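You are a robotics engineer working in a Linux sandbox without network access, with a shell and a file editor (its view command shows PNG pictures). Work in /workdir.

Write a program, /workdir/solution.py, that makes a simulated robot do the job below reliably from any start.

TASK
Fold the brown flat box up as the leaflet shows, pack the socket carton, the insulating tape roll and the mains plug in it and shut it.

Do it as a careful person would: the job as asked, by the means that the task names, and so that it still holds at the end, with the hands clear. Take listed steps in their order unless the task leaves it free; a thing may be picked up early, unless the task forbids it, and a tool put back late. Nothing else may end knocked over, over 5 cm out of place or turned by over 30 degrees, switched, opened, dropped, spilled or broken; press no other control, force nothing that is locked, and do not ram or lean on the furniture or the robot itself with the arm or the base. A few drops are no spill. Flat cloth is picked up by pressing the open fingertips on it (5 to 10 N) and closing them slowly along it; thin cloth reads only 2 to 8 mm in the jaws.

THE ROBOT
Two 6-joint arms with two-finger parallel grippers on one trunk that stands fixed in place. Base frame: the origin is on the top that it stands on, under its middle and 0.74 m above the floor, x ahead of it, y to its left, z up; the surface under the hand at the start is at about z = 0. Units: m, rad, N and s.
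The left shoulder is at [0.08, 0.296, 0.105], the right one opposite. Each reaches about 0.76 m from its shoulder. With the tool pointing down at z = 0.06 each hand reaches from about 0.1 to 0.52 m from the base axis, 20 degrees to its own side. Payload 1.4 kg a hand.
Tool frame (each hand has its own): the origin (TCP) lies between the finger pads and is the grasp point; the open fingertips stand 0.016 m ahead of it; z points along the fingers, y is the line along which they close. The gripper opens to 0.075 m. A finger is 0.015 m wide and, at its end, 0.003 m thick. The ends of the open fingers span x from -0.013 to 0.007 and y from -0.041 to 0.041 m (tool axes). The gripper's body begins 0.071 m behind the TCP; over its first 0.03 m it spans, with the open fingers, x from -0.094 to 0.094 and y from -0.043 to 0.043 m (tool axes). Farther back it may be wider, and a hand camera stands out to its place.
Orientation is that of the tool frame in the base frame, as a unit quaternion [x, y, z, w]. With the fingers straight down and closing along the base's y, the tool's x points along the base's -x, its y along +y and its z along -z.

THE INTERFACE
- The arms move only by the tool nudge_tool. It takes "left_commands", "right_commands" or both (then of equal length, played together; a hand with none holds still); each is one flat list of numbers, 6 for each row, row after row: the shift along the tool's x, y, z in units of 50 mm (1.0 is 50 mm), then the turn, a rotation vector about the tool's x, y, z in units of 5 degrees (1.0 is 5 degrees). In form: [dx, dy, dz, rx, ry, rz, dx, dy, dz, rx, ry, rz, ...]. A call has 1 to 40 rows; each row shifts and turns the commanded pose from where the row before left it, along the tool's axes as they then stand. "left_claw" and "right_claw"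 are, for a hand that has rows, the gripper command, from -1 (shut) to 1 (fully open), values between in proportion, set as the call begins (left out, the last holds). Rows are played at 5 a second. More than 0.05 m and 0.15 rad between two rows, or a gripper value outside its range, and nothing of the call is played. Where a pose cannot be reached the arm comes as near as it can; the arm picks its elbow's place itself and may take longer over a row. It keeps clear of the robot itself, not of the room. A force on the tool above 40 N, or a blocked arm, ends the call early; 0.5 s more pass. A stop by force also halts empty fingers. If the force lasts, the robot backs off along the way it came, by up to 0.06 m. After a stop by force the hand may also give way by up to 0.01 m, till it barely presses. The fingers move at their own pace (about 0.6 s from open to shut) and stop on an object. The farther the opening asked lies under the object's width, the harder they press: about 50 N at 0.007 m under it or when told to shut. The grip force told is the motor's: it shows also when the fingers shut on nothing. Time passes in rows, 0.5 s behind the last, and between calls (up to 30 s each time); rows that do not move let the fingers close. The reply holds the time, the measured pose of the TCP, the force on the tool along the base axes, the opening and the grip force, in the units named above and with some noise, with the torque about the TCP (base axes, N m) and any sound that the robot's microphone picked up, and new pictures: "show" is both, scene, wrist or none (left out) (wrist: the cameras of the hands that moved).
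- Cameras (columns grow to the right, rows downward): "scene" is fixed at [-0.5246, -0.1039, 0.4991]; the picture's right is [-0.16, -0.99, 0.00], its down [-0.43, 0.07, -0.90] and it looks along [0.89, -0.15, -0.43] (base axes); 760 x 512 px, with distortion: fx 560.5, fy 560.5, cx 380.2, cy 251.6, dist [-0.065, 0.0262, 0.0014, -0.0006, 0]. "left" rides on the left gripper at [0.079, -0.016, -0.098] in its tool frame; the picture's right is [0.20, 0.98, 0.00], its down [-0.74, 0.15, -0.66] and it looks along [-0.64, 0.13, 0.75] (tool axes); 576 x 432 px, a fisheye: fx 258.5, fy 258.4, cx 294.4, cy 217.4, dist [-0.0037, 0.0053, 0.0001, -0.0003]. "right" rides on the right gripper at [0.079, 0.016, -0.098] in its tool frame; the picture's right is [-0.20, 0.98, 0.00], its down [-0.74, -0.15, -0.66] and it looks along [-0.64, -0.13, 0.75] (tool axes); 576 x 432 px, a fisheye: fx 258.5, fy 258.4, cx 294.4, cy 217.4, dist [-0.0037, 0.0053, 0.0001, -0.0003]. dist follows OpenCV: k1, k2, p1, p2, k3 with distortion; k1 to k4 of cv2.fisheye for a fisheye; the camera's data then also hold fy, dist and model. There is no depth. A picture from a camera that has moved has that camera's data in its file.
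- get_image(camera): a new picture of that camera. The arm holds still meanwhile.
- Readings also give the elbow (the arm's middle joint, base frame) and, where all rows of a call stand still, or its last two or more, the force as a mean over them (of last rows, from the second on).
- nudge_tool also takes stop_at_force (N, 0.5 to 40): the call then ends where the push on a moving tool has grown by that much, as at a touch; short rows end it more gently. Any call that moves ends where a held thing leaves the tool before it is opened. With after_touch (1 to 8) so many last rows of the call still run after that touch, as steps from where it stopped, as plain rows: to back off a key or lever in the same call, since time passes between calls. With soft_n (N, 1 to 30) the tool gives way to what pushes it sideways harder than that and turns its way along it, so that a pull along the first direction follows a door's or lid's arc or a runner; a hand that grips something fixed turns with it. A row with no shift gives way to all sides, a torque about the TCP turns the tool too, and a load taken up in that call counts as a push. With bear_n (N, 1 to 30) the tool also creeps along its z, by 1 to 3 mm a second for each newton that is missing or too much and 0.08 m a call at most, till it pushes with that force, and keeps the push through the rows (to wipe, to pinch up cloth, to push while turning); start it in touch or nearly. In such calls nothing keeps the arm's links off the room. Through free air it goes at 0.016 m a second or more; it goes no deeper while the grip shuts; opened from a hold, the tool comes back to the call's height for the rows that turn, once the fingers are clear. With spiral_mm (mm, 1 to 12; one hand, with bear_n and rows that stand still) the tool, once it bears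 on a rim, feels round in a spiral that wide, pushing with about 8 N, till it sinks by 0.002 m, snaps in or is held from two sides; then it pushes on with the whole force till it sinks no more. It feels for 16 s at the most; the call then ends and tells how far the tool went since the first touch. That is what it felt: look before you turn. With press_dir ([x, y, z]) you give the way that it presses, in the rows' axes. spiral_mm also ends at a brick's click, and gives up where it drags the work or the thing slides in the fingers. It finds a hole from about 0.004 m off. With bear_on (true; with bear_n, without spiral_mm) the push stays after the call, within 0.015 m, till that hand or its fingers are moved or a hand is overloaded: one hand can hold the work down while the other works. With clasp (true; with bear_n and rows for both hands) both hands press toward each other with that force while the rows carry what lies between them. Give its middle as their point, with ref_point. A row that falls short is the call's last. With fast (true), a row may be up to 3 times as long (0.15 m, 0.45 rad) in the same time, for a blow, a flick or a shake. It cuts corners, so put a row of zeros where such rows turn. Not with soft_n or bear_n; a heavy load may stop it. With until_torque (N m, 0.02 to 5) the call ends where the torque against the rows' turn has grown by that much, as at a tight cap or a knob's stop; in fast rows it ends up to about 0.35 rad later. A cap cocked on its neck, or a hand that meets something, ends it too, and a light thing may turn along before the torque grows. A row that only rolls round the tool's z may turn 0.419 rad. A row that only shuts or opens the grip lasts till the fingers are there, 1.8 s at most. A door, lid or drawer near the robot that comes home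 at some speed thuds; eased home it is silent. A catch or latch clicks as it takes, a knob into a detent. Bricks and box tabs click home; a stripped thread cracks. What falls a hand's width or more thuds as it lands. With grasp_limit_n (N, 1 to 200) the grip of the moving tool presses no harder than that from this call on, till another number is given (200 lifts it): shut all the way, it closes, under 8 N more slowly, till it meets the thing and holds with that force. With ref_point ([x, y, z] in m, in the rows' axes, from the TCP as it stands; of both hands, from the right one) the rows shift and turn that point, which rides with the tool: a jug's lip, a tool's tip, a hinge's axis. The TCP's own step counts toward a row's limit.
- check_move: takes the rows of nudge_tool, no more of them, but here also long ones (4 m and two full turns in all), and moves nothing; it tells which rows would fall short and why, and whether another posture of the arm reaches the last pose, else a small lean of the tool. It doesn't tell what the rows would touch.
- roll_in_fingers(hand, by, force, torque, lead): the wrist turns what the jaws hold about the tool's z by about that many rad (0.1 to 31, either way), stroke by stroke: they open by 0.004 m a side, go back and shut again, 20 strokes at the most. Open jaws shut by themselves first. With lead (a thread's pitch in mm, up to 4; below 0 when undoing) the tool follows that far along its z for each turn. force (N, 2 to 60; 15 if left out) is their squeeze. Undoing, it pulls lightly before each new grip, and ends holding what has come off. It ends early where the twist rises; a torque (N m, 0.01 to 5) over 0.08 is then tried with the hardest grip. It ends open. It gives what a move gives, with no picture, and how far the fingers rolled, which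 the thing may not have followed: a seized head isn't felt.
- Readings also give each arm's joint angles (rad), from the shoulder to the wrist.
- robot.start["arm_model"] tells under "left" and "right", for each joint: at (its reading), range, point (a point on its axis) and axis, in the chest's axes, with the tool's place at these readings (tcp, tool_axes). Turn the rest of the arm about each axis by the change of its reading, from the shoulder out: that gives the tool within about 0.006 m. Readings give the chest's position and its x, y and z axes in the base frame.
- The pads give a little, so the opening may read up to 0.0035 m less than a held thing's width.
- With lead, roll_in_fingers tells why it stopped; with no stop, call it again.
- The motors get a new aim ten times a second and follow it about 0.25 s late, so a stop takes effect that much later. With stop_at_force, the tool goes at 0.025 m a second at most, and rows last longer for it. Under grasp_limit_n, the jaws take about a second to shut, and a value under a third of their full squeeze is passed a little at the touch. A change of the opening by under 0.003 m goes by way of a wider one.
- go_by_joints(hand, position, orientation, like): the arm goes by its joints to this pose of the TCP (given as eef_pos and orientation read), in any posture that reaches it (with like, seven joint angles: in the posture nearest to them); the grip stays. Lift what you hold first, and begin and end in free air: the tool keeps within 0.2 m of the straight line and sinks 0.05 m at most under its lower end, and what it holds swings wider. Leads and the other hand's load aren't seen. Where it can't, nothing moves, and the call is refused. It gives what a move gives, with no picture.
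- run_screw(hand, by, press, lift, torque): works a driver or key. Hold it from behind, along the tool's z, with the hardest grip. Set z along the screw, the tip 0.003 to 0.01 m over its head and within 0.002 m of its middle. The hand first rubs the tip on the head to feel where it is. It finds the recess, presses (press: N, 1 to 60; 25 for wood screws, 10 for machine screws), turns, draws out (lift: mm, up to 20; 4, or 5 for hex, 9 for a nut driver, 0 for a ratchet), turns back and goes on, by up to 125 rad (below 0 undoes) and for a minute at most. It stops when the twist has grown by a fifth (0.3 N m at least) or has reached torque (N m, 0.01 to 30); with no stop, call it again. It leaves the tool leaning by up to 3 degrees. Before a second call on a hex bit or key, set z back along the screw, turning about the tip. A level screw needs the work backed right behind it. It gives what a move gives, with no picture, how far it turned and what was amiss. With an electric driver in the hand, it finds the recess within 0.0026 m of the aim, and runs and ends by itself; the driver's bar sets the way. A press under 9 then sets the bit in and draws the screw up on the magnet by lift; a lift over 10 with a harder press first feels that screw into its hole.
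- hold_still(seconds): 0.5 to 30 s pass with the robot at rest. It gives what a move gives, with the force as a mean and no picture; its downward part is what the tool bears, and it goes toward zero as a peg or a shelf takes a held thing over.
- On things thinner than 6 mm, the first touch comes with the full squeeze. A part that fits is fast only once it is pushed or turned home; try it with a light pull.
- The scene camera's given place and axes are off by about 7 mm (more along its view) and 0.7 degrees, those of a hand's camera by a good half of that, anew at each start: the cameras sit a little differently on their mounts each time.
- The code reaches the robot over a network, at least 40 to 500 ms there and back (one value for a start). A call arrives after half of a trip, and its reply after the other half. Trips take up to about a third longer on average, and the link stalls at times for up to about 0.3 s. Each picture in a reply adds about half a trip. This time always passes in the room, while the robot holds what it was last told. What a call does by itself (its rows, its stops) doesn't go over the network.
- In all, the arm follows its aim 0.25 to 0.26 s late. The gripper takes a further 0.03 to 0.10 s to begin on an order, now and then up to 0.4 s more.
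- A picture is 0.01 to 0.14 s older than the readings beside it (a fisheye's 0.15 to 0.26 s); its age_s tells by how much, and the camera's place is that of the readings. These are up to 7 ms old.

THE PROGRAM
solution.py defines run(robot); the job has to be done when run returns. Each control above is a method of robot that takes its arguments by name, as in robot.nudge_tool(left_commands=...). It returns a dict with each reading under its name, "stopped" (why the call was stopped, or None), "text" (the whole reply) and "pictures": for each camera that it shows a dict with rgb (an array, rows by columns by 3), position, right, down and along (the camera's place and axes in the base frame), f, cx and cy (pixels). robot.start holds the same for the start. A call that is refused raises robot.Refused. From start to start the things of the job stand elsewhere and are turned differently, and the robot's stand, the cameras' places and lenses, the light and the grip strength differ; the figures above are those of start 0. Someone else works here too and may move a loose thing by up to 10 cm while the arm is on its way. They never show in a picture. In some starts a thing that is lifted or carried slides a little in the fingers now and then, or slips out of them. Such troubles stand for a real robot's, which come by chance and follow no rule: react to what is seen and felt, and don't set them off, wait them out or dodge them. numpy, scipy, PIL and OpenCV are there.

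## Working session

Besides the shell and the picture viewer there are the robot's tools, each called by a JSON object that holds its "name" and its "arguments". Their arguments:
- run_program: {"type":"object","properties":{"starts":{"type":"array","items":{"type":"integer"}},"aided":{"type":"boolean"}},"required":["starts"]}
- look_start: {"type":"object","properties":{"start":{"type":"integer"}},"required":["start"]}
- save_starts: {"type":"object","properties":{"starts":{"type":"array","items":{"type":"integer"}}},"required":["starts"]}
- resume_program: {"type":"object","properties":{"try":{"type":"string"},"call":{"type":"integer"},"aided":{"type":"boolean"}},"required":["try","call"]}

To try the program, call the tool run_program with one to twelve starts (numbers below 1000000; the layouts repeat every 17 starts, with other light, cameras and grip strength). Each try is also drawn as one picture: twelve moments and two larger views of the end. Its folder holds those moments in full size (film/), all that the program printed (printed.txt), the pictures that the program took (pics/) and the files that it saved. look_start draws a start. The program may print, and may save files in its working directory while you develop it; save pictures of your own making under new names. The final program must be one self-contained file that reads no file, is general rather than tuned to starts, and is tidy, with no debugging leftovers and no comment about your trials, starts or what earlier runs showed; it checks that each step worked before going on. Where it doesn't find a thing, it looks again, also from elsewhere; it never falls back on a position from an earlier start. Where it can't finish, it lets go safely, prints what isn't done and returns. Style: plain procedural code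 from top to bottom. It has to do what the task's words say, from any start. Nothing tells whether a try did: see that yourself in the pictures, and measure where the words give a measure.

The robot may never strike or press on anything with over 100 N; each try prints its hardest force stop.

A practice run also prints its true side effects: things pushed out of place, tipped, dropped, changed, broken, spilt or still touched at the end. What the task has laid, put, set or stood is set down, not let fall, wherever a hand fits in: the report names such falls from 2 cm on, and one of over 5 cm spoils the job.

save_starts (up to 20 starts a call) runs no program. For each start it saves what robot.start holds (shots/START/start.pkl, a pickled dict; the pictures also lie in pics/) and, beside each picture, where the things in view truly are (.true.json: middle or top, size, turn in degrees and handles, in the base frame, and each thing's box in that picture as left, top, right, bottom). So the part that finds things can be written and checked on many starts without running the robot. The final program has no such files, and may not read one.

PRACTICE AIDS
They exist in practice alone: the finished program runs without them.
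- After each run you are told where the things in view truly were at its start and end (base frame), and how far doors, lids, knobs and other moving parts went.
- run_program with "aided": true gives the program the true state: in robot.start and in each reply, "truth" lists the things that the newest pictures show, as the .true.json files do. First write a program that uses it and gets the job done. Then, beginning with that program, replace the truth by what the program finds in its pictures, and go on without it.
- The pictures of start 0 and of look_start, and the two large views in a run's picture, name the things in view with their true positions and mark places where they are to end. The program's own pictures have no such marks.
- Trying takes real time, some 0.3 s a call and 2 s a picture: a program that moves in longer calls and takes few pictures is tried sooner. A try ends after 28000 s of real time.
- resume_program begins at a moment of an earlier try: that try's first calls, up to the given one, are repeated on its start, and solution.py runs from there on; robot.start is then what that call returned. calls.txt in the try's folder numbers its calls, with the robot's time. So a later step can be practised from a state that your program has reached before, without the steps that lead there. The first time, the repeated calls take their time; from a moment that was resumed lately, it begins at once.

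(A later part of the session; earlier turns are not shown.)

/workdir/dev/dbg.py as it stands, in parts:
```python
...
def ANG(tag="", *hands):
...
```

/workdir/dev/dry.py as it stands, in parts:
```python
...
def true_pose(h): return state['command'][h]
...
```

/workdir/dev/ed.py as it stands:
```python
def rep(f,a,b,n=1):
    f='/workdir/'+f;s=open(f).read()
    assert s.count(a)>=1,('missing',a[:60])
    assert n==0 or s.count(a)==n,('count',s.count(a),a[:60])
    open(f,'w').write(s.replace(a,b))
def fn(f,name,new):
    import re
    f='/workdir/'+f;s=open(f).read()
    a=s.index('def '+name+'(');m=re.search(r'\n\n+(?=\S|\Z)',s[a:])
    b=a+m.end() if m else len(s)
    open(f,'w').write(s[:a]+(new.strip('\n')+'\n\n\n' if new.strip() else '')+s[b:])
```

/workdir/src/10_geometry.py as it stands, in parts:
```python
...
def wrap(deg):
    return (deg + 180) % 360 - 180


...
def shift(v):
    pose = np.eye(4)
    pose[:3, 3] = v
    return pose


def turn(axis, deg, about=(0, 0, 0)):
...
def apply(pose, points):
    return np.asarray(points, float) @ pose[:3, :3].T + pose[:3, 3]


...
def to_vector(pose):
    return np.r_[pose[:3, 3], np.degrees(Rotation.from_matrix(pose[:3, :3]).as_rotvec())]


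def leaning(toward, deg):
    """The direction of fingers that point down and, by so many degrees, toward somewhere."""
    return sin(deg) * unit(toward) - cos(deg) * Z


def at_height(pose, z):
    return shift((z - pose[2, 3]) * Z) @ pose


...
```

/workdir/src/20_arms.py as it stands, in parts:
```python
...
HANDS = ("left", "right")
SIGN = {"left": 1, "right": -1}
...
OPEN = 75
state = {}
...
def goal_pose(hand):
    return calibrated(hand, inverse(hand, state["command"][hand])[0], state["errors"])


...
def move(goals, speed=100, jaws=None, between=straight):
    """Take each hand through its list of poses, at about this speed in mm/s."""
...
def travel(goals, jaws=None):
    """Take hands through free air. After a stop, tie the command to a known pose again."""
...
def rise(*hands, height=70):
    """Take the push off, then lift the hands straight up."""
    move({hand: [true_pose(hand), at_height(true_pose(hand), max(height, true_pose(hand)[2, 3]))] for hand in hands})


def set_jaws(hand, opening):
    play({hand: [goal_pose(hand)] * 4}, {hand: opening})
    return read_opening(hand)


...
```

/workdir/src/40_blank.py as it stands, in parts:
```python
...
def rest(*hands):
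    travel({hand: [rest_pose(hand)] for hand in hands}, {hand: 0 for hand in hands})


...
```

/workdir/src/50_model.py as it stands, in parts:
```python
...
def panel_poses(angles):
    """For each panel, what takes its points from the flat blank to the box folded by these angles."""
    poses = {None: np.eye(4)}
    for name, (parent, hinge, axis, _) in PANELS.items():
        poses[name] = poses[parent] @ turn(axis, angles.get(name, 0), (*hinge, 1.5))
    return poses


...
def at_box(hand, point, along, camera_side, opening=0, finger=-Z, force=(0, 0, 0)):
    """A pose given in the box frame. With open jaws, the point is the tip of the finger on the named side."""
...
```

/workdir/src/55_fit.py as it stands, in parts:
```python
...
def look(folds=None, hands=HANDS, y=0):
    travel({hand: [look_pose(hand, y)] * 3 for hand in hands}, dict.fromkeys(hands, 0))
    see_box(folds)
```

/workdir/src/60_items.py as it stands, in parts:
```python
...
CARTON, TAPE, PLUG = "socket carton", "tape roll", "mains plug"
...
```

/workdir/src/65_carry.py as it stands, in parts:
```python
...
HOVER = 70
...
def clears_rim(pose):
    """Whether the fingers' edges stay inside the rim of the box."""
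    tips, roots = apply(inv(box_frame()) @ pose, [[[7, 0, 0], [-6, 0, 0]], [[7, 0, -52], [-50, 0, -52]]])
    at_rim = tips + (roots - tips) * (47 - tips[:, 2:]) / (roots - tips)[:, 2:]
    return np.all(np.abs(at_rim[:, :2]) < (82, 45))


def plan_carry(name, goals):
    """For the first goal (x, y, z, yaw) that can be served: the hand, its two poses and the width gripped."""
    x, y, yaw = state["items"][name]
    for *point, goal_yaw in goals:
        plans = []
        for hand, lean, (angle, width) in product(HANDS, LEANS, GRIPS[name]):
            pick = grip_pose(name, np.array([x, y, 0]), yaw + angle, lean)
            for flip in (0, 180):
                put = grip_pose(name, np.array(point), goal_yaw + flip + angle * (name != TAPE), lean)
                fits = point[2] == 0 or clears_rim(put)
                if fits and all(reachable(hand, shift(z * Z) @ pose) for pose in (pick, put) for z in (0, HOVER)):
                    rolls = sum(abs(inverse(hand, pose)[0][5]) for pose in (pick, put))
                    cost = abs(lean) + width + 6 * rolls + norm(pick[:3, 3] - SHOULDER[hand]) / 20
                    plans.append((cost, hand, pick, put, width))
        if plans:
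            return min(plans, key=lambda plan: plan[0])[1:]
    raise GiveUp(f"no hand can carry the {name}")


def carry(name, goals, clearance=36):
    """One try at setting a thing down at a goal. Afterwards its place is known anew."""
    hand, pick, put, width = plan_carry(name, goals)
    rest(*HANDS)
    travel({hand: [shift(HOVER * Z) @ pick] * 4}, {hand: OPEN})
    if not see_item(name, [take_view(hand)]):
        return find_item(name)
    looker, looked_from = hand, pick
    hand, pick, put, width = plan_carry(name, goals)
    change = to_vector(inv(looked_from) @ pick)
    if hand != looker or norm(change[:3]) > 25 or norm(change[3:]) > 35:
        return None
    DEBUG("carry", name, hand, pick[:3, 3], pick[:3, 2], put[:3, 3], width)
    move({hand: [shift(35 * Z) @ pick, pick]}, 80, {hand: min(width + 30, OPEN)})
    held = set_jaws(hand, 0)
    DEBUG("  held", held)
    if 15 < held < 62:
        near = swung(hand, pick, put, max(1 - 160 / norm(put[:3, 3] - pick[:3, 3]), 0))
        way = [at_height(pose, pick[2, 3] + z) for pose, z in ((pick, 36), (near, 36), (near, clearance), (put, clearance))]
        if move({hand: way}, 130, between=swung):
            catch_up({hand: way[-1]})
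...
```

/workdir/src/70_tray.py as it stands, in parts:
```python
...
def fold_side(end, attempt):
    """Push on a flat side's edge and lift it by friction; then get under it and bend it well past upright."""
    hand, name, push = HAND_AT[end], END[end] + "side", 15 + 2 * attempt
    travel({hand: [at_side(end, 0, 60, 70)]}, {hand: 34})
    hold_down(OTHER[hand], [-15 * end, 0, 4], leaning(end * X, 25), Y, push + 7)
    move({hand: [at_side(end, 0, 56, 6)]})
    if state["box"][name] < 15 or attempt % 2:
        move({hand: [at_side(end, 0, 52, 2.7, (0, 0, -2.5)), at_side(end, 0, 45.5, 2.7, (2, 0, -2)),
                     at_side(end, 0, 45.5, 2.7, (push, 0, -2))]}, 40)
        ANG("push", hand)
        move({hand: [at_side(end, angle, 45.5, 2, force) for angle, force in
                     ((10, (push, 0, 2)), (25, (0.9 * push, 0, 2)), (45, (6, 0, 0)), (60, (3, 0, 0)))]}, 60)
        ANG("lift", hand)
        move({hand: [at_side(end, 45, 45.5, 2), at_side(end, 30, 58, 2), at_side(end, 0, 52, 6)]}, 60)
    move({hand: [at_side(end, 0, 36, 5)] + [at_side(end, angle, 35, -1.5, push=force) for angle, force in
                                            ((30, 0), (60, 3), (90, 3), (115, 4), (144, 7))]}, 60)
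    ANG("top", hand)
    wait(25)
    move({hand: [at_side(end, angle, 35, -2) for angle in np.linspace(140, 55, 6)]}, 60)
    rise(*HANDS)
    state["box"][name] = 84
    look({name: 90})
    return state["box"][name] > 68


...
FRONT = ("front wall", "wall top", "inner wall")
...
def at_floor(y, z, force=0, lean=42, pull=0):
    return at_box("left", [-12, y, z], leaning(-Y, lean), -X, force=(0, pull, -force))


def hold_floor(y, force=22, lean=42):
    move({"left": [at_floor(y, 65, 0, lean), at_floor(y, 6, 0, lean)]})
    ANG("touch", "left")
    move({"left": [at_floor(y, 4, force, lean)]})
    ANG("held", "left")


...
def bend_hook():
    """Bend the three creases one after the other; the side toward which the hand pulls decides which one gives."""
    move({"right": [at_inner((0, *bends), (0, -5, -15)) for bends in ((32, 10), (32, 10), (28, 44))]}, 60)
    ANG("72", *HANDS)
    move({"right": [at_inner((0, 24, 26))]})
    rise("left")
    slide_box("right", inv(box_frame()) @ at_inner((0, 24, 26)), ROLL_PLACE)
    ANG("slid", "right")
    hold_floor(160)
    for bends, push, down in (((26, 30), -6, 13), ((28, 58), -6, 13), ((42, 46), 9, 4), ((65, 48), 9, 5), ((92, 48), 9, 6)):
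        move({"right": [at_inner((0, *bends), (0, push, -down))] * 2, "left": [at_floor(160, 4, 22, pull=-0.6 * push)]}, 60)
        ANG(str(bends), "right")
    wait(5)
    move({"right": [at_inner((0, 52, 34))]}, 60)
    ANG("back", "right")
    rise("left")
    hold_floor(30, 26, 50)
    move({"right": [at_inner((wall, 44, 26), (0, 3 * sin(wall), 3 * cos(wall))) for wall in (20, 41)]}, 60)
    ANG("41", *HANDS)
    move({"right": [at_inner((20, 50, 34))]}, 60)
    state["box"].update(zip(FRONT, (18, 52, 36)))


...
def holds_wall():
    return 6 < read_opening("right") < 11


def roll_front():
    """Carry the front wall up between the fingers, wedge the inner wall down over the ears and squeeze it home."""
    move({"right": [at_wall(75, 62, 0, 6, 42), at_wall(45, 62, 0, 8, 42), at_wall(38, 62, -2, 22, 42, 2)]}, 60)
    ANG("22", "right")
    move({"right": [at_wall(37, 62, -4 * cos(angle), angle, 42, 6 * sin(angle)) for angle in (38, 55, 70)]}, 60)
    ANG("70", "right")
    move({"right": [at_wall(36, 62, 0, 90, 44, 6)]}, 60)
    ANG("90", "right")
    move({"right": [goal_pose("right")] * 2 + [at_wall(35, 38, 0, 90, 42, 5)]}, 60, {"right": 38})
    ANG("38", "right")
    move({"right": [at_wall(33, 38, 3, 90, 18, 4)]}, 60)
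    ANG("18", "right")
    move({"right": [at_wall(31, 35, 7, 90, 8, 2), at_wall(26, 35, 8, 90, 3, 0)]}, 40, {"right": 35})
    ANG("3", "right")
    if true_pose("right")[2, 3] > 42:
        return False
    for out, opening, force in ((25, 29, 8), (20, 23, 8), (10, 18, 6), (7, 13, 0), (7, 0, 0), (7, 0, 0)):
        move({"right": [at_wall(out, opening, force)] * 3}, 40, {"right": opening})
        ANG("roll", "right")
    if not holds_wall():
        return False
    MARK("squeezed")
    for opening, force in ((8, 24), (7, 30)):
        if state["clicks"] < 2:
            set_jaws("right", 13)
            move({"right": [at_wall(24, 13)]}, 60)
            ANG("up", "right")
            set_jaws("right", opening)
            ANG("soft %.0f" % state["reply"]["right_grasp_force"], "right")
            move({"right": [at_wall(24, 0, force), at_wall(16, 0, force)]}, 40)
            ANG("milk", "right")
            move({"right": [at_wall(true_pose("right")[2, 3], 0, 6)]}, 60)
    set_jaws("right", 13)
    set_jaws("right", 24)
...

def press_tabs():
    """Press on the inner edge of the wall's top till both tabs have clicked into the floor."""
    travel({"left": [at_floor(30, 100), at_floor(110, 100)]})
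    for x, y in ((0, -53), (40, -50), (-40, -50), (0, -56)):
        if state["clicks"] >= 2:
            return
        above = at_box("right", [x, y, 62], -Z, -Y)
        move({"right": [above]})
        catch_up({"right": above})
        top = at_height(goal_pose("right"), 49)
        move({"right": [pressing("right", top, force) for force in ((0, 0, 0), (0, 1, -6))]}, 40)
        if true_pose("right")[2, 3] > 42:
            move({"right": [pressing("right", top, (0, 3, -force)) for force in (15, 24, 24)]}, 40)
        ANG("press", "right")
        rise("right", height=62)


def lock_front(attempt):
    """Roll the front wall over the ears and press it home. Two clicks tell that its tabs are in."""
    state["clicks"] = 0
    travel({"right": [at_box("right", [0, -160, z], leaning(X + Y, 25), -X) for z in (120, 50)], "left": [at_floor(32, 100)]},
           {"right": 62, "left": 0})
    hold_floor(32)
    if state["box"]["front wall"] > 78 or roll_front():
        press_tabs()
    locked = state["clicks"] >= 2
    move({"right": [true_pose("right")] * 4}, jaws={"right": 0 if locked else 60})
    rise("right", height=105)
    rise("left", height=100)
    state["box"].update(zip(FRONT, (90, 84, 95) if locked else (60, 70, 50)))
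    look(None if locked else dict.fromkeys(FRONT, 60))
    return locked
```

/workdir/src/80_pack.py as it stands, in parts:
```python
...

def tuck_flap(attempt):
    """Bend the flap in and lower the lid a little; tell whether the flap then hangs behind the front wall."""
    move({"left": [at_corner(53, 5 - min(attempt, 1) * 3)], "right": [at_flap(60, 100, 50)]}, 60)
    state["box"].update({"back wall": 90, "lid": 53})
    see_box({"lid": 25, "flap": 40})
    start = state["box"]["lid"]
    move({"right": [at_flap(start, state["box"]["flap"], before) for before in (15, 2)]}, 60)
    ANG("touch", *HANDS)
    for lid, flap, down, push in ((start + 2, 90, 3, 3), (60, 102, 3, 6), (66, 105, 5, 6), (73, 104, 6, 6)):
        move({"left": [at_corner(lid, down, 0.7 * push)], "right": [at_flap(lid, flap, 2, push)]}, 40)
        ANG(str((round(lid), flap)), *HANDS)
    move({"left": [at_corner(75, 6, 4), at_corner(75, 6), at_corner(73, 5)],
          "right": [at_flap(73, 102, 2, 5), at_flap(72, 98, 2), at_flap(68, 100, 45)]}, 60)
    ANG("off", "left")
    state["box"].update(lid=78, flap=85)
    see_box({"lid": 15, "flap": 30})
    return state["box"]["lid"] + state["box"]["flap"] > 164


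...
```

```bash
cd /workdir/dev && python3 - <<'EOF'
from ed import *
f='src/70_tray.py'
fn(f,'at_wall','''
def at_wall(out, opening, angle=90, lean=0, push=0, down=0, x=0):
    """The right hand astride the front wall, its outer fingertip at the wall's outside so far from the crease."""
    panel = panel_poses({"front wall": angle})["front wall"]
    return at_box("right", apply(panel, [x, -60 - out, 0]), leaning(Y, lean), -X, max(opening, 10), -Y,
                  push * panel[:3, 2] - down * Z)
''')
fn(f,'roll_front','''
def roll_front():
    """Push the front wall upright with one finger; then roll the inner wall down over the ears with the other."""
    start = max(state["box"]["front wall"] - 12, 8)
    way_in = [at_wall(45, 62, start, 42) @ shift(-back * Z) for back in (70, 0)]
    travel({"right": [at_height(way_in[0], 120), way_in[0]], "left": [at_floor(32, 100)]}, {"right": 62, "left": 0})
    hold_floor(32)
    move({"right": way_in[1:]})
    ANG("in", "right")
    move({"right": [at_wall(37, 62, angle, 43, 6) for angle in np.linspace(start + 14, 90, 5)]}, 60)
    ANG("90", "right")
    move({"right": [goal_pose("right")] * 2 + [at_wall(35, 38, 90, 42, 5), at_wall(33, 38, 90, 18, 4, 3)]}, 60, {"right": 38})
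    ANG("18", "right")
    move({"right": [at_wall(31, 35, 90, 8, 2, 7), at_wall(26, 35, 90, 3, 0, 8)]}, 40, {"right": 35})
    ANG("3", "right")
    for down in (14, 22):
        if 31 < true_pose("right")[2, 3] < 43:
            move({"right": [at_wall(22, 35, down=down)] * 3}, 40)
            ANG("down", "right")
    if true_pose("right")[2, 3] > 31:
        return False
    for opening, down in ((29, 8), (23, 8), (16, 5), (0, 3), (0, 3)):
        move({"right": [at_wall(22, opening, down=down)] * 3}, 40, {"right": opening})
        ANG("roll", "right")
    return holds_wall()
''')
fn(f,'press_tabs','''
def seat_tabs():
    """Squeeze the double wall gently and drag the fingers down it, till both tabs have clicked into the floor."""
    for x, opening, down in ((0, 8, 26), (0, 7, 31), (30, 7.5, 31), (-30, 7.5, 31)):
        if state["clicks"] >= 2:
            return
        set_jaws("right", 13)
        move({"right": [at_wall(25, 13, x=x)]}, 60)
        set_jaws("right", opening)
        ANG("soft %.0f" % state["reply"]["right_grasp_force"], "right")
        move({"right": [at_wall(out, 0, down=down, x=x) for out in (25, 17)]}, 40)
        ANG("milk", "right")
        move({"right": [true_pose("right")]}, 60)
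''')
fn(f,'lock_front','''
def lock_front(attempt):
    """Roll the front wall over the ears and press it home. Two clicks tell that its tabs are in."""
    if state["box"]["front wall"] < 78:
        state["clicks"] = 0
    if roll_front():
        seat_tabs()
    locked = state["clicks"] >= 2
    move({"right": [true_pose("right")] * 4}, jaws={"right": 26 if locked else 60})
    rise("right", height=105)
    rise("left", height=100)
    state["box"].update(zip(FRONT, (90, 82, 97) if locked else (60, 70, 50)))
    look(None if locked else dict.fromkeys(FRONT, 60))
    return locked
''')
fn(f,'hold_floor','''
def hold_floor(y, force=22, lean=42):
    move({"left": [at_floor(y, 65, 0, lean), at_floor(y, 6, 0, lean), at_floor(y, 4, force, lean, 0.2 * force)]})
''')
rep(f,'at_floor(160, 4, 22, pull=-0.6 * push)','at_floor(160, 4, 22, pull=4 - 0.6 * push)')
rep(f,'(115, 4), (144, 7))','(115, 4), (140, 6), (157, 7))')
rep(f,'np.linspace(140, 55, 6)','np.linspace(150, 60, 6)')
rep(f,'''    state["box"][name] = 84
    look({name: 90})
    return state["box"][name] > 68''','''    state["box"][name] = 90
    look({name: 90})
    return state["box"][name] > 60''')
EOF
cd /workdir; ./sec 062_start6 'prepare' 140 | grep -v "^   ~" | head -60
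```

```text
MARK prepare(0,) 0 t 0.0
blank [245. -20. 114.] 0.91 [250. -32. 114.]
blank [245. -20. 114.] 0.91 [250. -32. 114.]
survey 20 views lllllllrrrrrrrrrrslr
calib [2.3 2.1 2.  3.5 2.8 3.1 2.3 2.4 2.5 2.2 3.3 2.2 2.2 2.  2.5 1.1 1.3 1.8 2.2 2.2] [[247.7 -28.  114.8]]
calib [1.8 0.5 1.4 2.5 2.7 2.1 2.6 2.4 2.5 2.2 3.3 2.3 2.2 2.  2.4 1.1 1.3 1.8 2.1 2.2] [[248.  -27.9 114.8]]
gauge [-2.   4.1  0.8]
  item 49 socket carton [ 272. -417.   47.] 1.04 err [   7.    -9.3 -179.8]
  item 50 tape roll [297. 188. -14.] 0.64 err [-2.2  1.2 98.2]
  item 51 mains plug [169.  209.5 182. ] 1.00 err [3.1 4.5 3.2]
  item 54 mains plug [168.  205.5 179. ] 0.84 err [2.1 0.5 0.2]
carry mains plug left [167.  205.5   5.5] [-0.2  0.  -1. ] [219.3 338.6   5.5] 36
  held 0.0
  item 60 mains plug [233. 272. 170.] 0.89 err [ 2.   1.1 -0.8]
  item 64 mains plug [233. 272. 172.] 0.83 err [2.  1.1 1.2]
carry mains plug left [232.  272.1   5.5] [-0.2  0.  -1. ] [219.3 338.6   5.5] 36
  held 34.8
68 put l[344 -127 6.9] F[0 1 3] o34.8 |   
  item 72 mains plug [220.5 337.  140. ] 0.92 err [ 0.4 -3.8  0.2]
   ! 75 [('right hand out of reach, approached as far as the arm can', 'row 20 (row 20: the arm would meet the other arm; short by 0.022 m a
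  item 78 tape roll [299. 187.  15.] 0.67 err [ -0.2   0.2 127.2]
   ! 79 [('right hand out of reach, approached as far as the arm can', 'row 2 (row 2: the arm would meet the other arm; short by 0.025 m and
  item 83 tape roll [298. 190.  72.] 0.62 err [  -1.2    3.2 -175.8]
carry tape roll right [298.1 190.4   7.9] [ 0.2  0.5 -0.8] [ 220.3 -337.7    7.9] 57
   ! 84 [('right hand out of reach, approached as far as the arm can', 'row 3 (row 3: the arm would meet the other arm; short by 0.011 m and
  held 0.0
  item 89 tape roll [300. 190.  16.] 0.63 err [  0.8   3.2 128.2]
   ! 94 [('right hand out of reach, approached as far as the arm can', 'row 15 (row 15: the arm would meet the other arm; short by 0.004 m a
   refused it found no way there; nothing moved
  item 96 tape roll [298.  190.5  43. ] 0.62 err [ -1.2   3.7 155.2]
  item 101 tape roll [293.  189.5  52. ] 0.70 err [ -6.2   2.7 164.2]
  item 104 tape roll [297.5 191.    9. ] 0.59 err [ -1.7   4.2 121.2]
   ! 106 [('right hand out of reach, approached as far as the arm can', 'row 20 (row 20: the arm would meet the other arm; short by 0.01 m a
   refused it found no way there; nothing moved
  item 108 tape roll [294.5 188.  -16. ] 0.63 err [-4.7  1.2 96.2]
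carry tape roll right [295.2 188.1   6.8] [ 0.4  0.  -0.9] [ 219.4 -338.5    6.8] 57
   ! 109 [('right hand out of reach, approached as far as the arm can', 'row 1 (row 1: the arm would meet the other arm; short by 0.013 m an
  held 0.1
  item 114 tape roll [295.  188.5  -8. ] 0.64 err [ -4.2   1.7 104.2]
  item 120 tape roll [298. 191.  52.] 0.59 err [ -1.2   4.2 164.2]
carry tape roll right [298.1 191.4   7.9] [ 0.2  0.5 -0.8] [ 220.3 -337.7    7.9] 57
   ! 121 [('right hand out of reach, approached as far as the arm can', 'row 3 (row 3: the arm would meet the other arm; short by 0.012 m an
  held 0.0
  item 126 tape roll [297. 191.  27.] 0.59 err [ -2.2   4.2 139.2]
   ! 131 [('right hand out of reach, approached as far as the arm can', 'row 20 (row 20: the arm would meet the other arm; short by 0.027 m 
  item 134 tape roll [299. 187.   2.] 0.69 err [ -0.2   0.2 114.2]
   ! 135 [('right hand out of reach, approached as far as the arm can', 'row 2 (row 2: the arm would meet the other arm; short by 0.024 m an
  item 139 tape roll [293. 189.   4.] 0.71 err [ -6.2   2.2 116.2]
   ! 141 [('right hand out of reach, approached as far as the arm can', 'row 19 (row 19: the arm would meet the other arm; short by 0.01 m a
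  item 144 tape roll [299. 187.  32.] 0.71 err [ -0.2   0.2 144.2]
   ! 145 [('right hand out of reach, approached as far as the arm can', 'row 2 (row 2: the arm would meet the other arm; short by 0.021 m an
  item 149 tape roll [297.  190.5   2. ] 0.61 err [ -2.2   3.7 114.2]
  item 152 tape roll [293.  189.5   8. ] 0.68 err [ -6.2   2.7 120.2]
PRINT Trouble: the things could not be set aside
   ! 158 [('right hand out of reach, approached as far as the arm can', 'row 3 (row 3: joint 4 at its end (1 is at the shoulder); short by 0
MARK prepare(1,) 162 t 280.9
blank [245. -30. 114.] 0.94 [248.  -27.9 114.8]
blank [245. -30. 114.] 0.94 [248.  -27.9 114.8]
survey 21 views lllllllrrrrrrrrrrslrllllllllrrrrrrrrrrslr
calib [2.1 1.4 1.1 2.6 2.5 2.5 2.1 2.7 2.4 2.4 3.  2.4 2.4 2.  2.6 1.2 1.3 9.6 2.5 1.8 2.6 1.3 1.6 2.3 1.8 2.2 1.9 2.1 3.  2.3 2.4 3.4 1.8 1
```

```bash
cd /workdir; ./sec 062_start4 'pack|shut' 135 | grep -v "^   ~" | head -120
```

```text
MARK pack(0,) 613 t 1179.2
  item 616 mains plug [311. 338. 140.] 0.89 err [ 5.9 -1.8 -0.7]
  item 619 mains plug [310.5 338.  140. ] 0.83 err [ 5.4 -1.8 -0.7]
carry mains plug left [310.5 338.    4. ] [ 0. -0. -1.] [298.2 -17.1   7. ] 36
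  held 34.8
623 put l[-6 0 9.9] F[-0 -1 2] o34.8 |   
  item 627 mains plug [299. -15. 182.] 0.80 err [5.5 1.4 2.3]
  item 631 socket carton [ 217.5 -340.5   39. ] 0.44 err [ -3.   -2.2 179.3]
carry socket carton right [ 217.5 -340.5    4. ] [ 0.  0. -1.] [298.  -64.1   7. ] 34
  held 33.300000000000004
635 put r[-52 -1 7.5] F[1 0 3] o33.3 |   
  unseen socket carton 0.26
  item 643 socket carton [305. -38.  -5.] 0.50 err [  3.9  23.3 174.3]
  item 647 tape roll [171. 387.   8.] 0.64 err [  -1.6    3.9 -124.7]
  item 650 tape roll [172. 386. -32.] 0.66 err [  -0.6    2.9 -164.7]
  item 653 tape roll [171. 387.  17.] 0.62 err [  -1.6    3.9 -115.7]
  item 656 tape roll [171.5 386.   18. ] 0.66 err [  -1.1    2.9 -114.7]
660 fit [297.8 -11.3  89.7] err [-0.7  0.   0. ] 
  item 662 mains plug [298.5 -11.5 269. ] 0.91 err [ 5.   3.9 89.3]
  item 662 socket carton [303. -59. 181.] 0.56 err [1.9 2.3 0.3]
  item 662 tape roll [172. 388.   8.] 0.51 err [  -0.6    4.9 -124.7]
MARK pack(1,) 662 t 1262.7
  item 665 tape roll [172. 386.   2.] 0.67 err [  -0.6    2.9 -130.7]
  item 668 tape roll [170.5 387.   30. ] 0.63 err [  -2.1    3.9 -102.7]
carry tape roll left [170.5 387.    4. ] [ 0. -0. -1.] [298.   38.7   7. ] 57
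  held 55.5
672 put l[50 -0 7.5] F[-0 0 0] o55.5 |   
  item 676 tape roll [299.   32.5  -5. ] 0.56 err [ -0.9  -2.2 -58.7]
681 fit [297.8 -12.2  89.3] err [-0.7 -0.8 -0.4] 
  item 683 mains plug [299.5 -11.5 268. ] 0.91 err [ 6.   3.9 88.3]
  item 683 socket carton [303.5 -59.    2. ] 0.59 err [   2.4    2.3 -178.7]
  item 683 tape roll [301.5  37.   30. ] 0.46 err [  1.6   2.3 -23.7]
MARK shut(0,) 683 t 1297.9
687 grip r[-21 -58 16.1] F[0 -0 1] o8.5 | iw=96  
688 slid r[-20 -58 16.0] F[6 1 2] o8.5 |  off [1. 3. 1.] 
695 under l[23 207 7.6] F[-2 3 2] o0.0 r[-38 -59 44.5] F[0 2 15] o0.0 |   
696 (30, 0) l[24 186 72.3] F[0 -0 1] o0.0 r[-38 -59 44.6] F[2 -1 16] o0.0 | bw=32  
697 (60, 3) l[25 127 113.5] F[-3 4 -4] o0.0 r[-39 -58 44.7] F[2 -3 16] o0.0 | bw=59 lid=4  
698 (70, 3) l[28 121 88.2] F[1 1 3] o75.0 r[-39 -58 44.7] F[1 -2 16] o0.0 | bw=70 lid=6  
699 (88, 10) l[26 76 84.0] F[0 3 3] o75.0 r[-39 -56 45.0] F[-1 -3 16] o0.0 | bw=91 lid=8  
700 (90, 25) l[26 58 79.1] F[-4 9 -0] o75.0 r[-39 -57 44.9] F[3 -4 16] o0.0 | lid=25  
701 (90, 40) l[26 44 70.7] F[-3 6 4] o75.1 r[-39 -57 44.7] F[3 -1 15] o0.0 | lid=39  
702 (90, 54) l[27 40 63.3] F[-1 7 5] o75.1 r[-39 -58 44.6] F[1 0 16] o0.0 | lid=47  
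708 fit [ 307.9 -111.9   22.1] err [-0.8 -0.7 -0.6] lid=49(49) fl=78(71)
709 touch l[27 40 58.4] F[-1 -0 3] o75.1 r[14 -49 106.9] F[2 -3 1] o0.0 | lid=50  
710 (51, 90) l[25 40 56.5] F[2 -1 3] o75.0 r[14 -46 98.8] F[3 -4 2] o0.0 | fl=87  
711 (60, 102) l[25 38 53.6] F[3 1 -2] o75.0 r[14 -44 79.5] F[-1 -0 2] o0.0 | lid=59 fl=107  
712 (66, 105) l[25 36 49.1] F[-3 11 1] o74.9 r[14 -45 66.1] F[-1 -3 1] o0.0 | lid=66 fl=113  
713 (73, 104) l[25 35 43.7] F[-2 11 0] o74.9 r[14 -47 52.0] F[3 -5 0] o0.0 | lid=75 fl=116  
714 off l[26 34 37.1] F[1 -3 2] o75.3 | lid=82 fl=96  
717 fit [ 307.9 -111.9   21.9] err [-0.8  0.3  0.2] lid=83(82) fl=79(96)
721 fit [ 309.3 -111.6   21.7] err [0.5 0.6 0. ] lid=59(65) fl=82(71)
722 touch l[24 42 49.6] F[0 -2 0] o75.2 r[14 -57 85.1] F[2 -5 1] o0.0 | Lb=89 bw=84 lid=65 Lw=87 fl=72  
723 (61, 90) l[24 38 49.6] F[-3 8 -0] o75.2 r[14 -55 77.3] F[-3 -1 2] o0.0 | lid=68 fl=80  
724 (60, 102) l[24 37 51.3] F[1 1 1] o75.2 r[14 -46 73.7] F[3 -5 0] o0.0 | lid=70 fl=99  
725 (66, 105) l[25 36 48.5] F[-1 12 2] o74.6 r[13 -46 64.9] F[2 -7 -0] o0.0 | lid=73 fl=106  
726 (73, 104) l[25 34 44.1] F[-2 8 2] o74.6 r[14 -48 51.2] F[1 -1 0] o0.0 | bw=88 lid=78 fl=111  
727 off l[27 34 36.7] F[0 -1 1] o75.3 | lid=87 fl=91  
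730 fit [ 310.5 -112.1   20.6] err [ 0.8  0.1 -0.1] lid=84(87) fl=75(91)
734 fit [ 310.1 -112.1   20.7] err [ 0.4  0.1 -0.1] lid=84(87) fl=92(91)
735 touch l[28 42 49.3] F[1 -1 -0] o75.3 r[17 -63 30.6] F[1 -5 1] o0.0 |   
736 (86, 90) l[27 35 36.7] F[-3 10 -2] o75.2 r[16 -57 29.9] F[1 -4 2] o0.0 | bw=90 lid=89 off [-3.  8.  0.] 
737 (60, 102) l[24 42 45.2] F[1 1 1] o75.3 r[11 -46 68.8] F[-1 -3 -2] o0.0 |  off [-5.  4. -1.] tilt 18
738 (66, 105) l[26 41 43.2] F[4 -1 1] o75.3 r[14 -48 63.2] F[-5 3 -0] o0.0 |  off [-3.  5. -1.] tilt 16
739 (73, 104) l[26 39 39.7] F[-0 7 2] o75.2 r[15 -51 50.9] F[-0 -5 -0] o0.0 |  off [-4.  7. -1.] tilt 10
740 off l[28 40 30.9] F[1 -0 1] o75.2 | bw=88 lid=93 fl=87 off [-5.  9. -1.] 
743 fit [ 305.4 -103.2   19. ] err [-0.2  0.1 -0.7] lid=89(93) fl=119(87)
744 down l[29 33 31.2] F[-0 4 12] o75.3 | Lb=92 bw=90  
754 fit [ 305.3 -103.2   19. ] err [-1.3  0.  -0.7] bw=88(87) lid=92(94) fl=90(86)
PRINT The box is folded, packed and shut.
MARK end 755 t 1434.0
```

```bash
cd /workdir; ./sec 062_start6 'raise_lid|fold_tab|present|pack|shut' 125 | grep -E "MARK|fit|item|unseen|carry|held|put|off l|!|tilt|\?" | head -70; cat src/40_blank.py | sed -n '/^def rest_pose/,$p'
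```

```text
MARK raise_lid(0,) 642 t 1249.5
650 under l[-10 243 4.3] F[4 2 1] o0.0 r[-20 -61 16.2] F[2 1 2] o8.5 |   tilt 7
652 top l[-12 45 177.2] F[-3 3 -1] o0.0 | bw=86 lid=11 fl=3  tilt 2
657 fit [ 305.2 -169.2   -3.1] err [-1.1 -1.1  0.1] bw=35(36) lid=5(1)
MARK fold_tab('right wing', 0) 657 t 1281.1
667 off l[91 162 142.6] F[-0 0 -3] o24.2 | bw=36 lid=1 Rw=86 fl=-1  
671 fit [ 300.3 -138.2   27.6] err [-1.   0.1 -0.3] bw=26(36) Rw=85(86) lid=15(1)
MARK fold_tab('left wing', 0) 671 t 1337.7
681 off l[-90 147 150.8] F[-1 1 -4] o24.0 | bw=35 lid=0 Lw=86 fl=-1  
685 fit [ 307.3 -168.8   -3.5] err [-1.1  0.3 -0.4] bw=26(35) Lw=81(86) lid=13(0)
MARK fold_tab('flap', 0) 685 t 1395.8
696 off l[-10 198 116.2] F[2 -7 3] o23.8 | bw=23 fl=73  
700 fit [ 306.1 -170.6   -3.4] err [-0.3 -0.4 -0.3] bw=16(23) fl=66(73) lid=10(-0)
MARK present_box(0,) 700 t 1452.2
701 slid r[-20 -58 18.2] F[-4 6 0] o8.5 |   tilt 1
709 fit [298.4  -8.3  89.1] err [0.3 1.  0.2] 
MARK pack(0,) 709 t 1467.3
  item 712 mains plug [216. 341. 142.] 0.87 err [ 3.3 -1.1  1.1]
  item 715 mains plug [217. 340. 141.] 0.92 err [ 4.3 -2.1  0.1]
carry mains plug left [217. 340.   4.] [ 0. -0. -1.] [298.3 -14.3   7. ] 36
  held 35.2
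721 put l[-6 -0 7.8] F[-1 0 1] o35.2 |   
  item 725 mains plug [299.5 -13.  180. ] 0.83 err [5.2 0.4 1.1]
  item 729 socket carton [ 270.  -407.5   48. ] 0.63 err [  -2.    -2.1 -179.9]
carry socket carton right [ 270.  -407.5    4. ] [ 0.  0. -1.] [297.6 -61.3   7. ] 34
  held 33.4
733 put r[-53 0 8.9] F[1 -0 2] o33.4 |   
  item 737 socket carton [300.  -62.5  -1. ] 0.34 err [   0.1   -1.2 -179.9]
  item 741 tape roll [ 224. -333.   36.] 0.67 err [-2.6 -1.2 51.1]
carry tape roll right [ 224.5 -332.6    5.5] [ 0.2  0.1 -1. ] [299.3  42.3   8.5] 57
  held 55.0
745 put r[50 1 10.6] F[1 0 2] o55.0 |   
  item 749 tape roll [298.  47.   4.] 0.65 err [ -0.5   4.3 -33.9]
754 fit [298.4  -8.6  88.9] err [0.3 0.7 0. ] 
  item 756 mains plug [302.  -9. 265.] 0.92 err [ 7.7  4.4 86.1]
  item 756 socket carton [302.5 -59.   -1. ] 0.73 err [   2.6    2.3 -179.9]
  item 756 tape roll [300.   44.5  48. ] 0.64 err [ 1.5  1.8 10.1]
MARK shut(0,) 756 t 1551.6
781 fit [ 306.3 -110.3   22.1] err [-1.1 -0.2 -0.8] lid=51(49) fl=83(72)
787 off l[26 32 37.8] F[-2 4 1] o74.9 | bw=88 lid=82 fl=94  
790 fit [ 308.6 -110.3   21.7] err [ 1.1  0.8 -0.1] lid=82(82) fl=110(94)
801 fit [ 307.1 -111.5   21.5] err [-0.4 -0.4  0.7] bw=88(87) lid=92(93) fl=123(86)
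MARK end 802 t 1669.7
def rest_pose(hand):
    ahead = np.array([cos(30), -SIGN[hand] * sin(30), 0])
    return aim([300, 260 * SIGN[hand], 125], leaning(ahead, 10), -ahead)


def rest(*hands):
    travel({hand: [rest_pose(hand)] for hand in hands}, {hand: 0 for hand in hands})


def survey_poses(hand, place):
    """Varied poses from which the hand's camera sees the blank."""
    poses = []
    for x, y, lean, sway, roll, height in (
            (0, 30, 25, 0, 0, 150), (0, -50, 5, 0, -70, 90), (70, -40, 35, 30, 50, 70), (0, 60, 5, 0, 70, 90),
            (-70, -40, 35, -30, -50, 70), (0, 120, 20, 25, -30, 110), (0, -60, 20, -25, 30, 110),
            (-70, 60, 45, 0, 90, 80), (70, 60, 45, 0, -90, 80), (0, -90, 0, 0, 0, 70)):
        target = apply(on_table(*place), [x, y, 0])
        for extra, nearer in ((0, 0), (15, 0), (-15, 0), (0, 100), (0, 200)):
            facing = turn(Z, heading(target - SHOULDER[hand])) @ turn(Y, -lean - extra) @ turn(X, sway) @ turn(Z, roll)
            pose = shift(target) @ facing @ aim([0, 0, 0], -Z, -X)
            sight = pose[:3, :3] @ [-0.35, 0, 0.94]
            pose = pose @ shift(-35 * X)
            pose = shift(sight * (height - pose[2, 3]) / sight[2]) @ pose
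            pose[:2, 3] += nearer * unit(SHOULDER[hand] - target)[:2]
            if reachable(hand, pose) and pose[0, 3] < 370 and -100 < SIGN[hand] * pose[1, 3] < 400:
                poses.append(pose)
                break
    return sorted(poses, key=lambda pose: inverse(hand, pose)[0][5])


def look_for_blank():
    """The flat blank's place as seen from the resting hands, and the pictures."""
    rest(*HANDS)
    views = [take_view(name) for name in CAMERAS]
    place, share = find_footprint(views, [OUTLINE], range(0, 360, 3))
    if share < 0.6:
        views += look_around()
        place, share = find_footprint(views, [OUTLINE], range(0, 360, 3))
    DEBUG("blank", place, round(share, 2), TRUE_PLACE())
    if share < 0.6:
        raise GiveUp("the flat box is not to be seen")
    return place, views


def look_around():
    """Pictures from other places: along the table to both sides, and with each arm out of the way."""
    views = []
    for hand in HANDS:
        for x, y, facing in ((270, 220, 75), (240, 60, -100)):
            ahead = np.array([cos(facing), SIGN[hand] * sin(facing), 0])
            travel({hand: [aim([x, y * SIGN[hand], 115], leaning(X, 5), -ahead)] * 3}, {hand: 0})
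            views += [take_view(hand), take_view("scene")]
        rest(hand)
    return views


def survey():
    """Look at the blank from many poses and calibrate on it; again, if it was moved meanwhile."""
    place, _ = look_for_blank()
    for _ in range(3):
        views = []
        for hand in HANDS:
            for pose in survey_poses(hand, place):
                travel({hand: [pose] * 3})
                views.append(take_view(hand))
            rest(hand)
        before, (place, last_views) = place, look_for_blank()
        if norm(place[:2] - before[:2]) < 12 and abs(wrap(place[2] - before[2])) < 5:
            break
    views += last_views
    for view in views:
        found = sight_blank(view, place)
        if found:
            state["sightings"].append((view, len(state["places"]), *found))
    DEBUG("survey", len(views), "views", "".join(v[0]["name"][0] for v in state["sightings"]))
    state["places"] = calibrate(state["sightings"], state["places"] + [place])
    state["box"].update(zip(PLACE, state["places"][-1]))
    return [dict(view, pose=camera_pose(view, state["errors"])) for view in views]
```

```bash
cd /workdir/dev && python3 - <<'EOF'
from ed import *
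f='src/65_carry.py'
rep(f,'''                fits = point[2] == 0 or clears_rim(put)
''','''                fits = (point[2] == 0 or clears_rim(put)) and min(SIGN[hand] * y, SIGN[hand] * point[1]) > -135
''')
rep(f,'''    rest(*HANDS)
    travel({hand: [shift(HOVER * Z) @ pick] * 4}, {hand: OPEN})
''','''    expected = state["items"][name]
    rest(*HANDS)
    travel({hand: [shift(HOVER * Z) @ pick] * 4}, {hand: OPEN})
''')
rep(f,'''    looker, looked_from = hand, pick
    hand, pick, put, width = plan_carry(name, goals)
    change = to_vector(inv(looked_from) @ pick)
    if hand != looker or norm(change[:3]) > 25 or norm(change[3:]) > 35:
        return None
''','''    *moved, twist = state["items"][name] - expected
    twist = 0 if name == TAPE else wrap(2 * twist) / 2
    if norm(moved) > 22 or abs(twist) > 15:
        return None
    pick = shift([*moved, 0]) @ turn(Z, twist, (*expected[:2], 0)) @ pick
''')
f='src/80_pack.py'
rep(f,'''def tuck_flap(attempt):''','''def is_tucked():
    lid, flap = state["box"]["lid"], state["box"]["flap"]
    return lid > 75 and lid + flap > 148


def tuck_flap(attempt):''')
rep(f,'''    start = state["box"]["lid"]
''','''    if is_tucked():
        return True
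    start = state["box"]["lid"]
''')
rep(f,'''    return state["box"]["lid"] + state["box"]["flap"] > 164''','''    return is_tucked()''')
rep(f,'state["box"].update(lid=78, flap=85)','state["box"].update(lid=75, flap=85)')
EOF
cd /workdir; ./mk dev/e3.py
```

```text
(no output)
```

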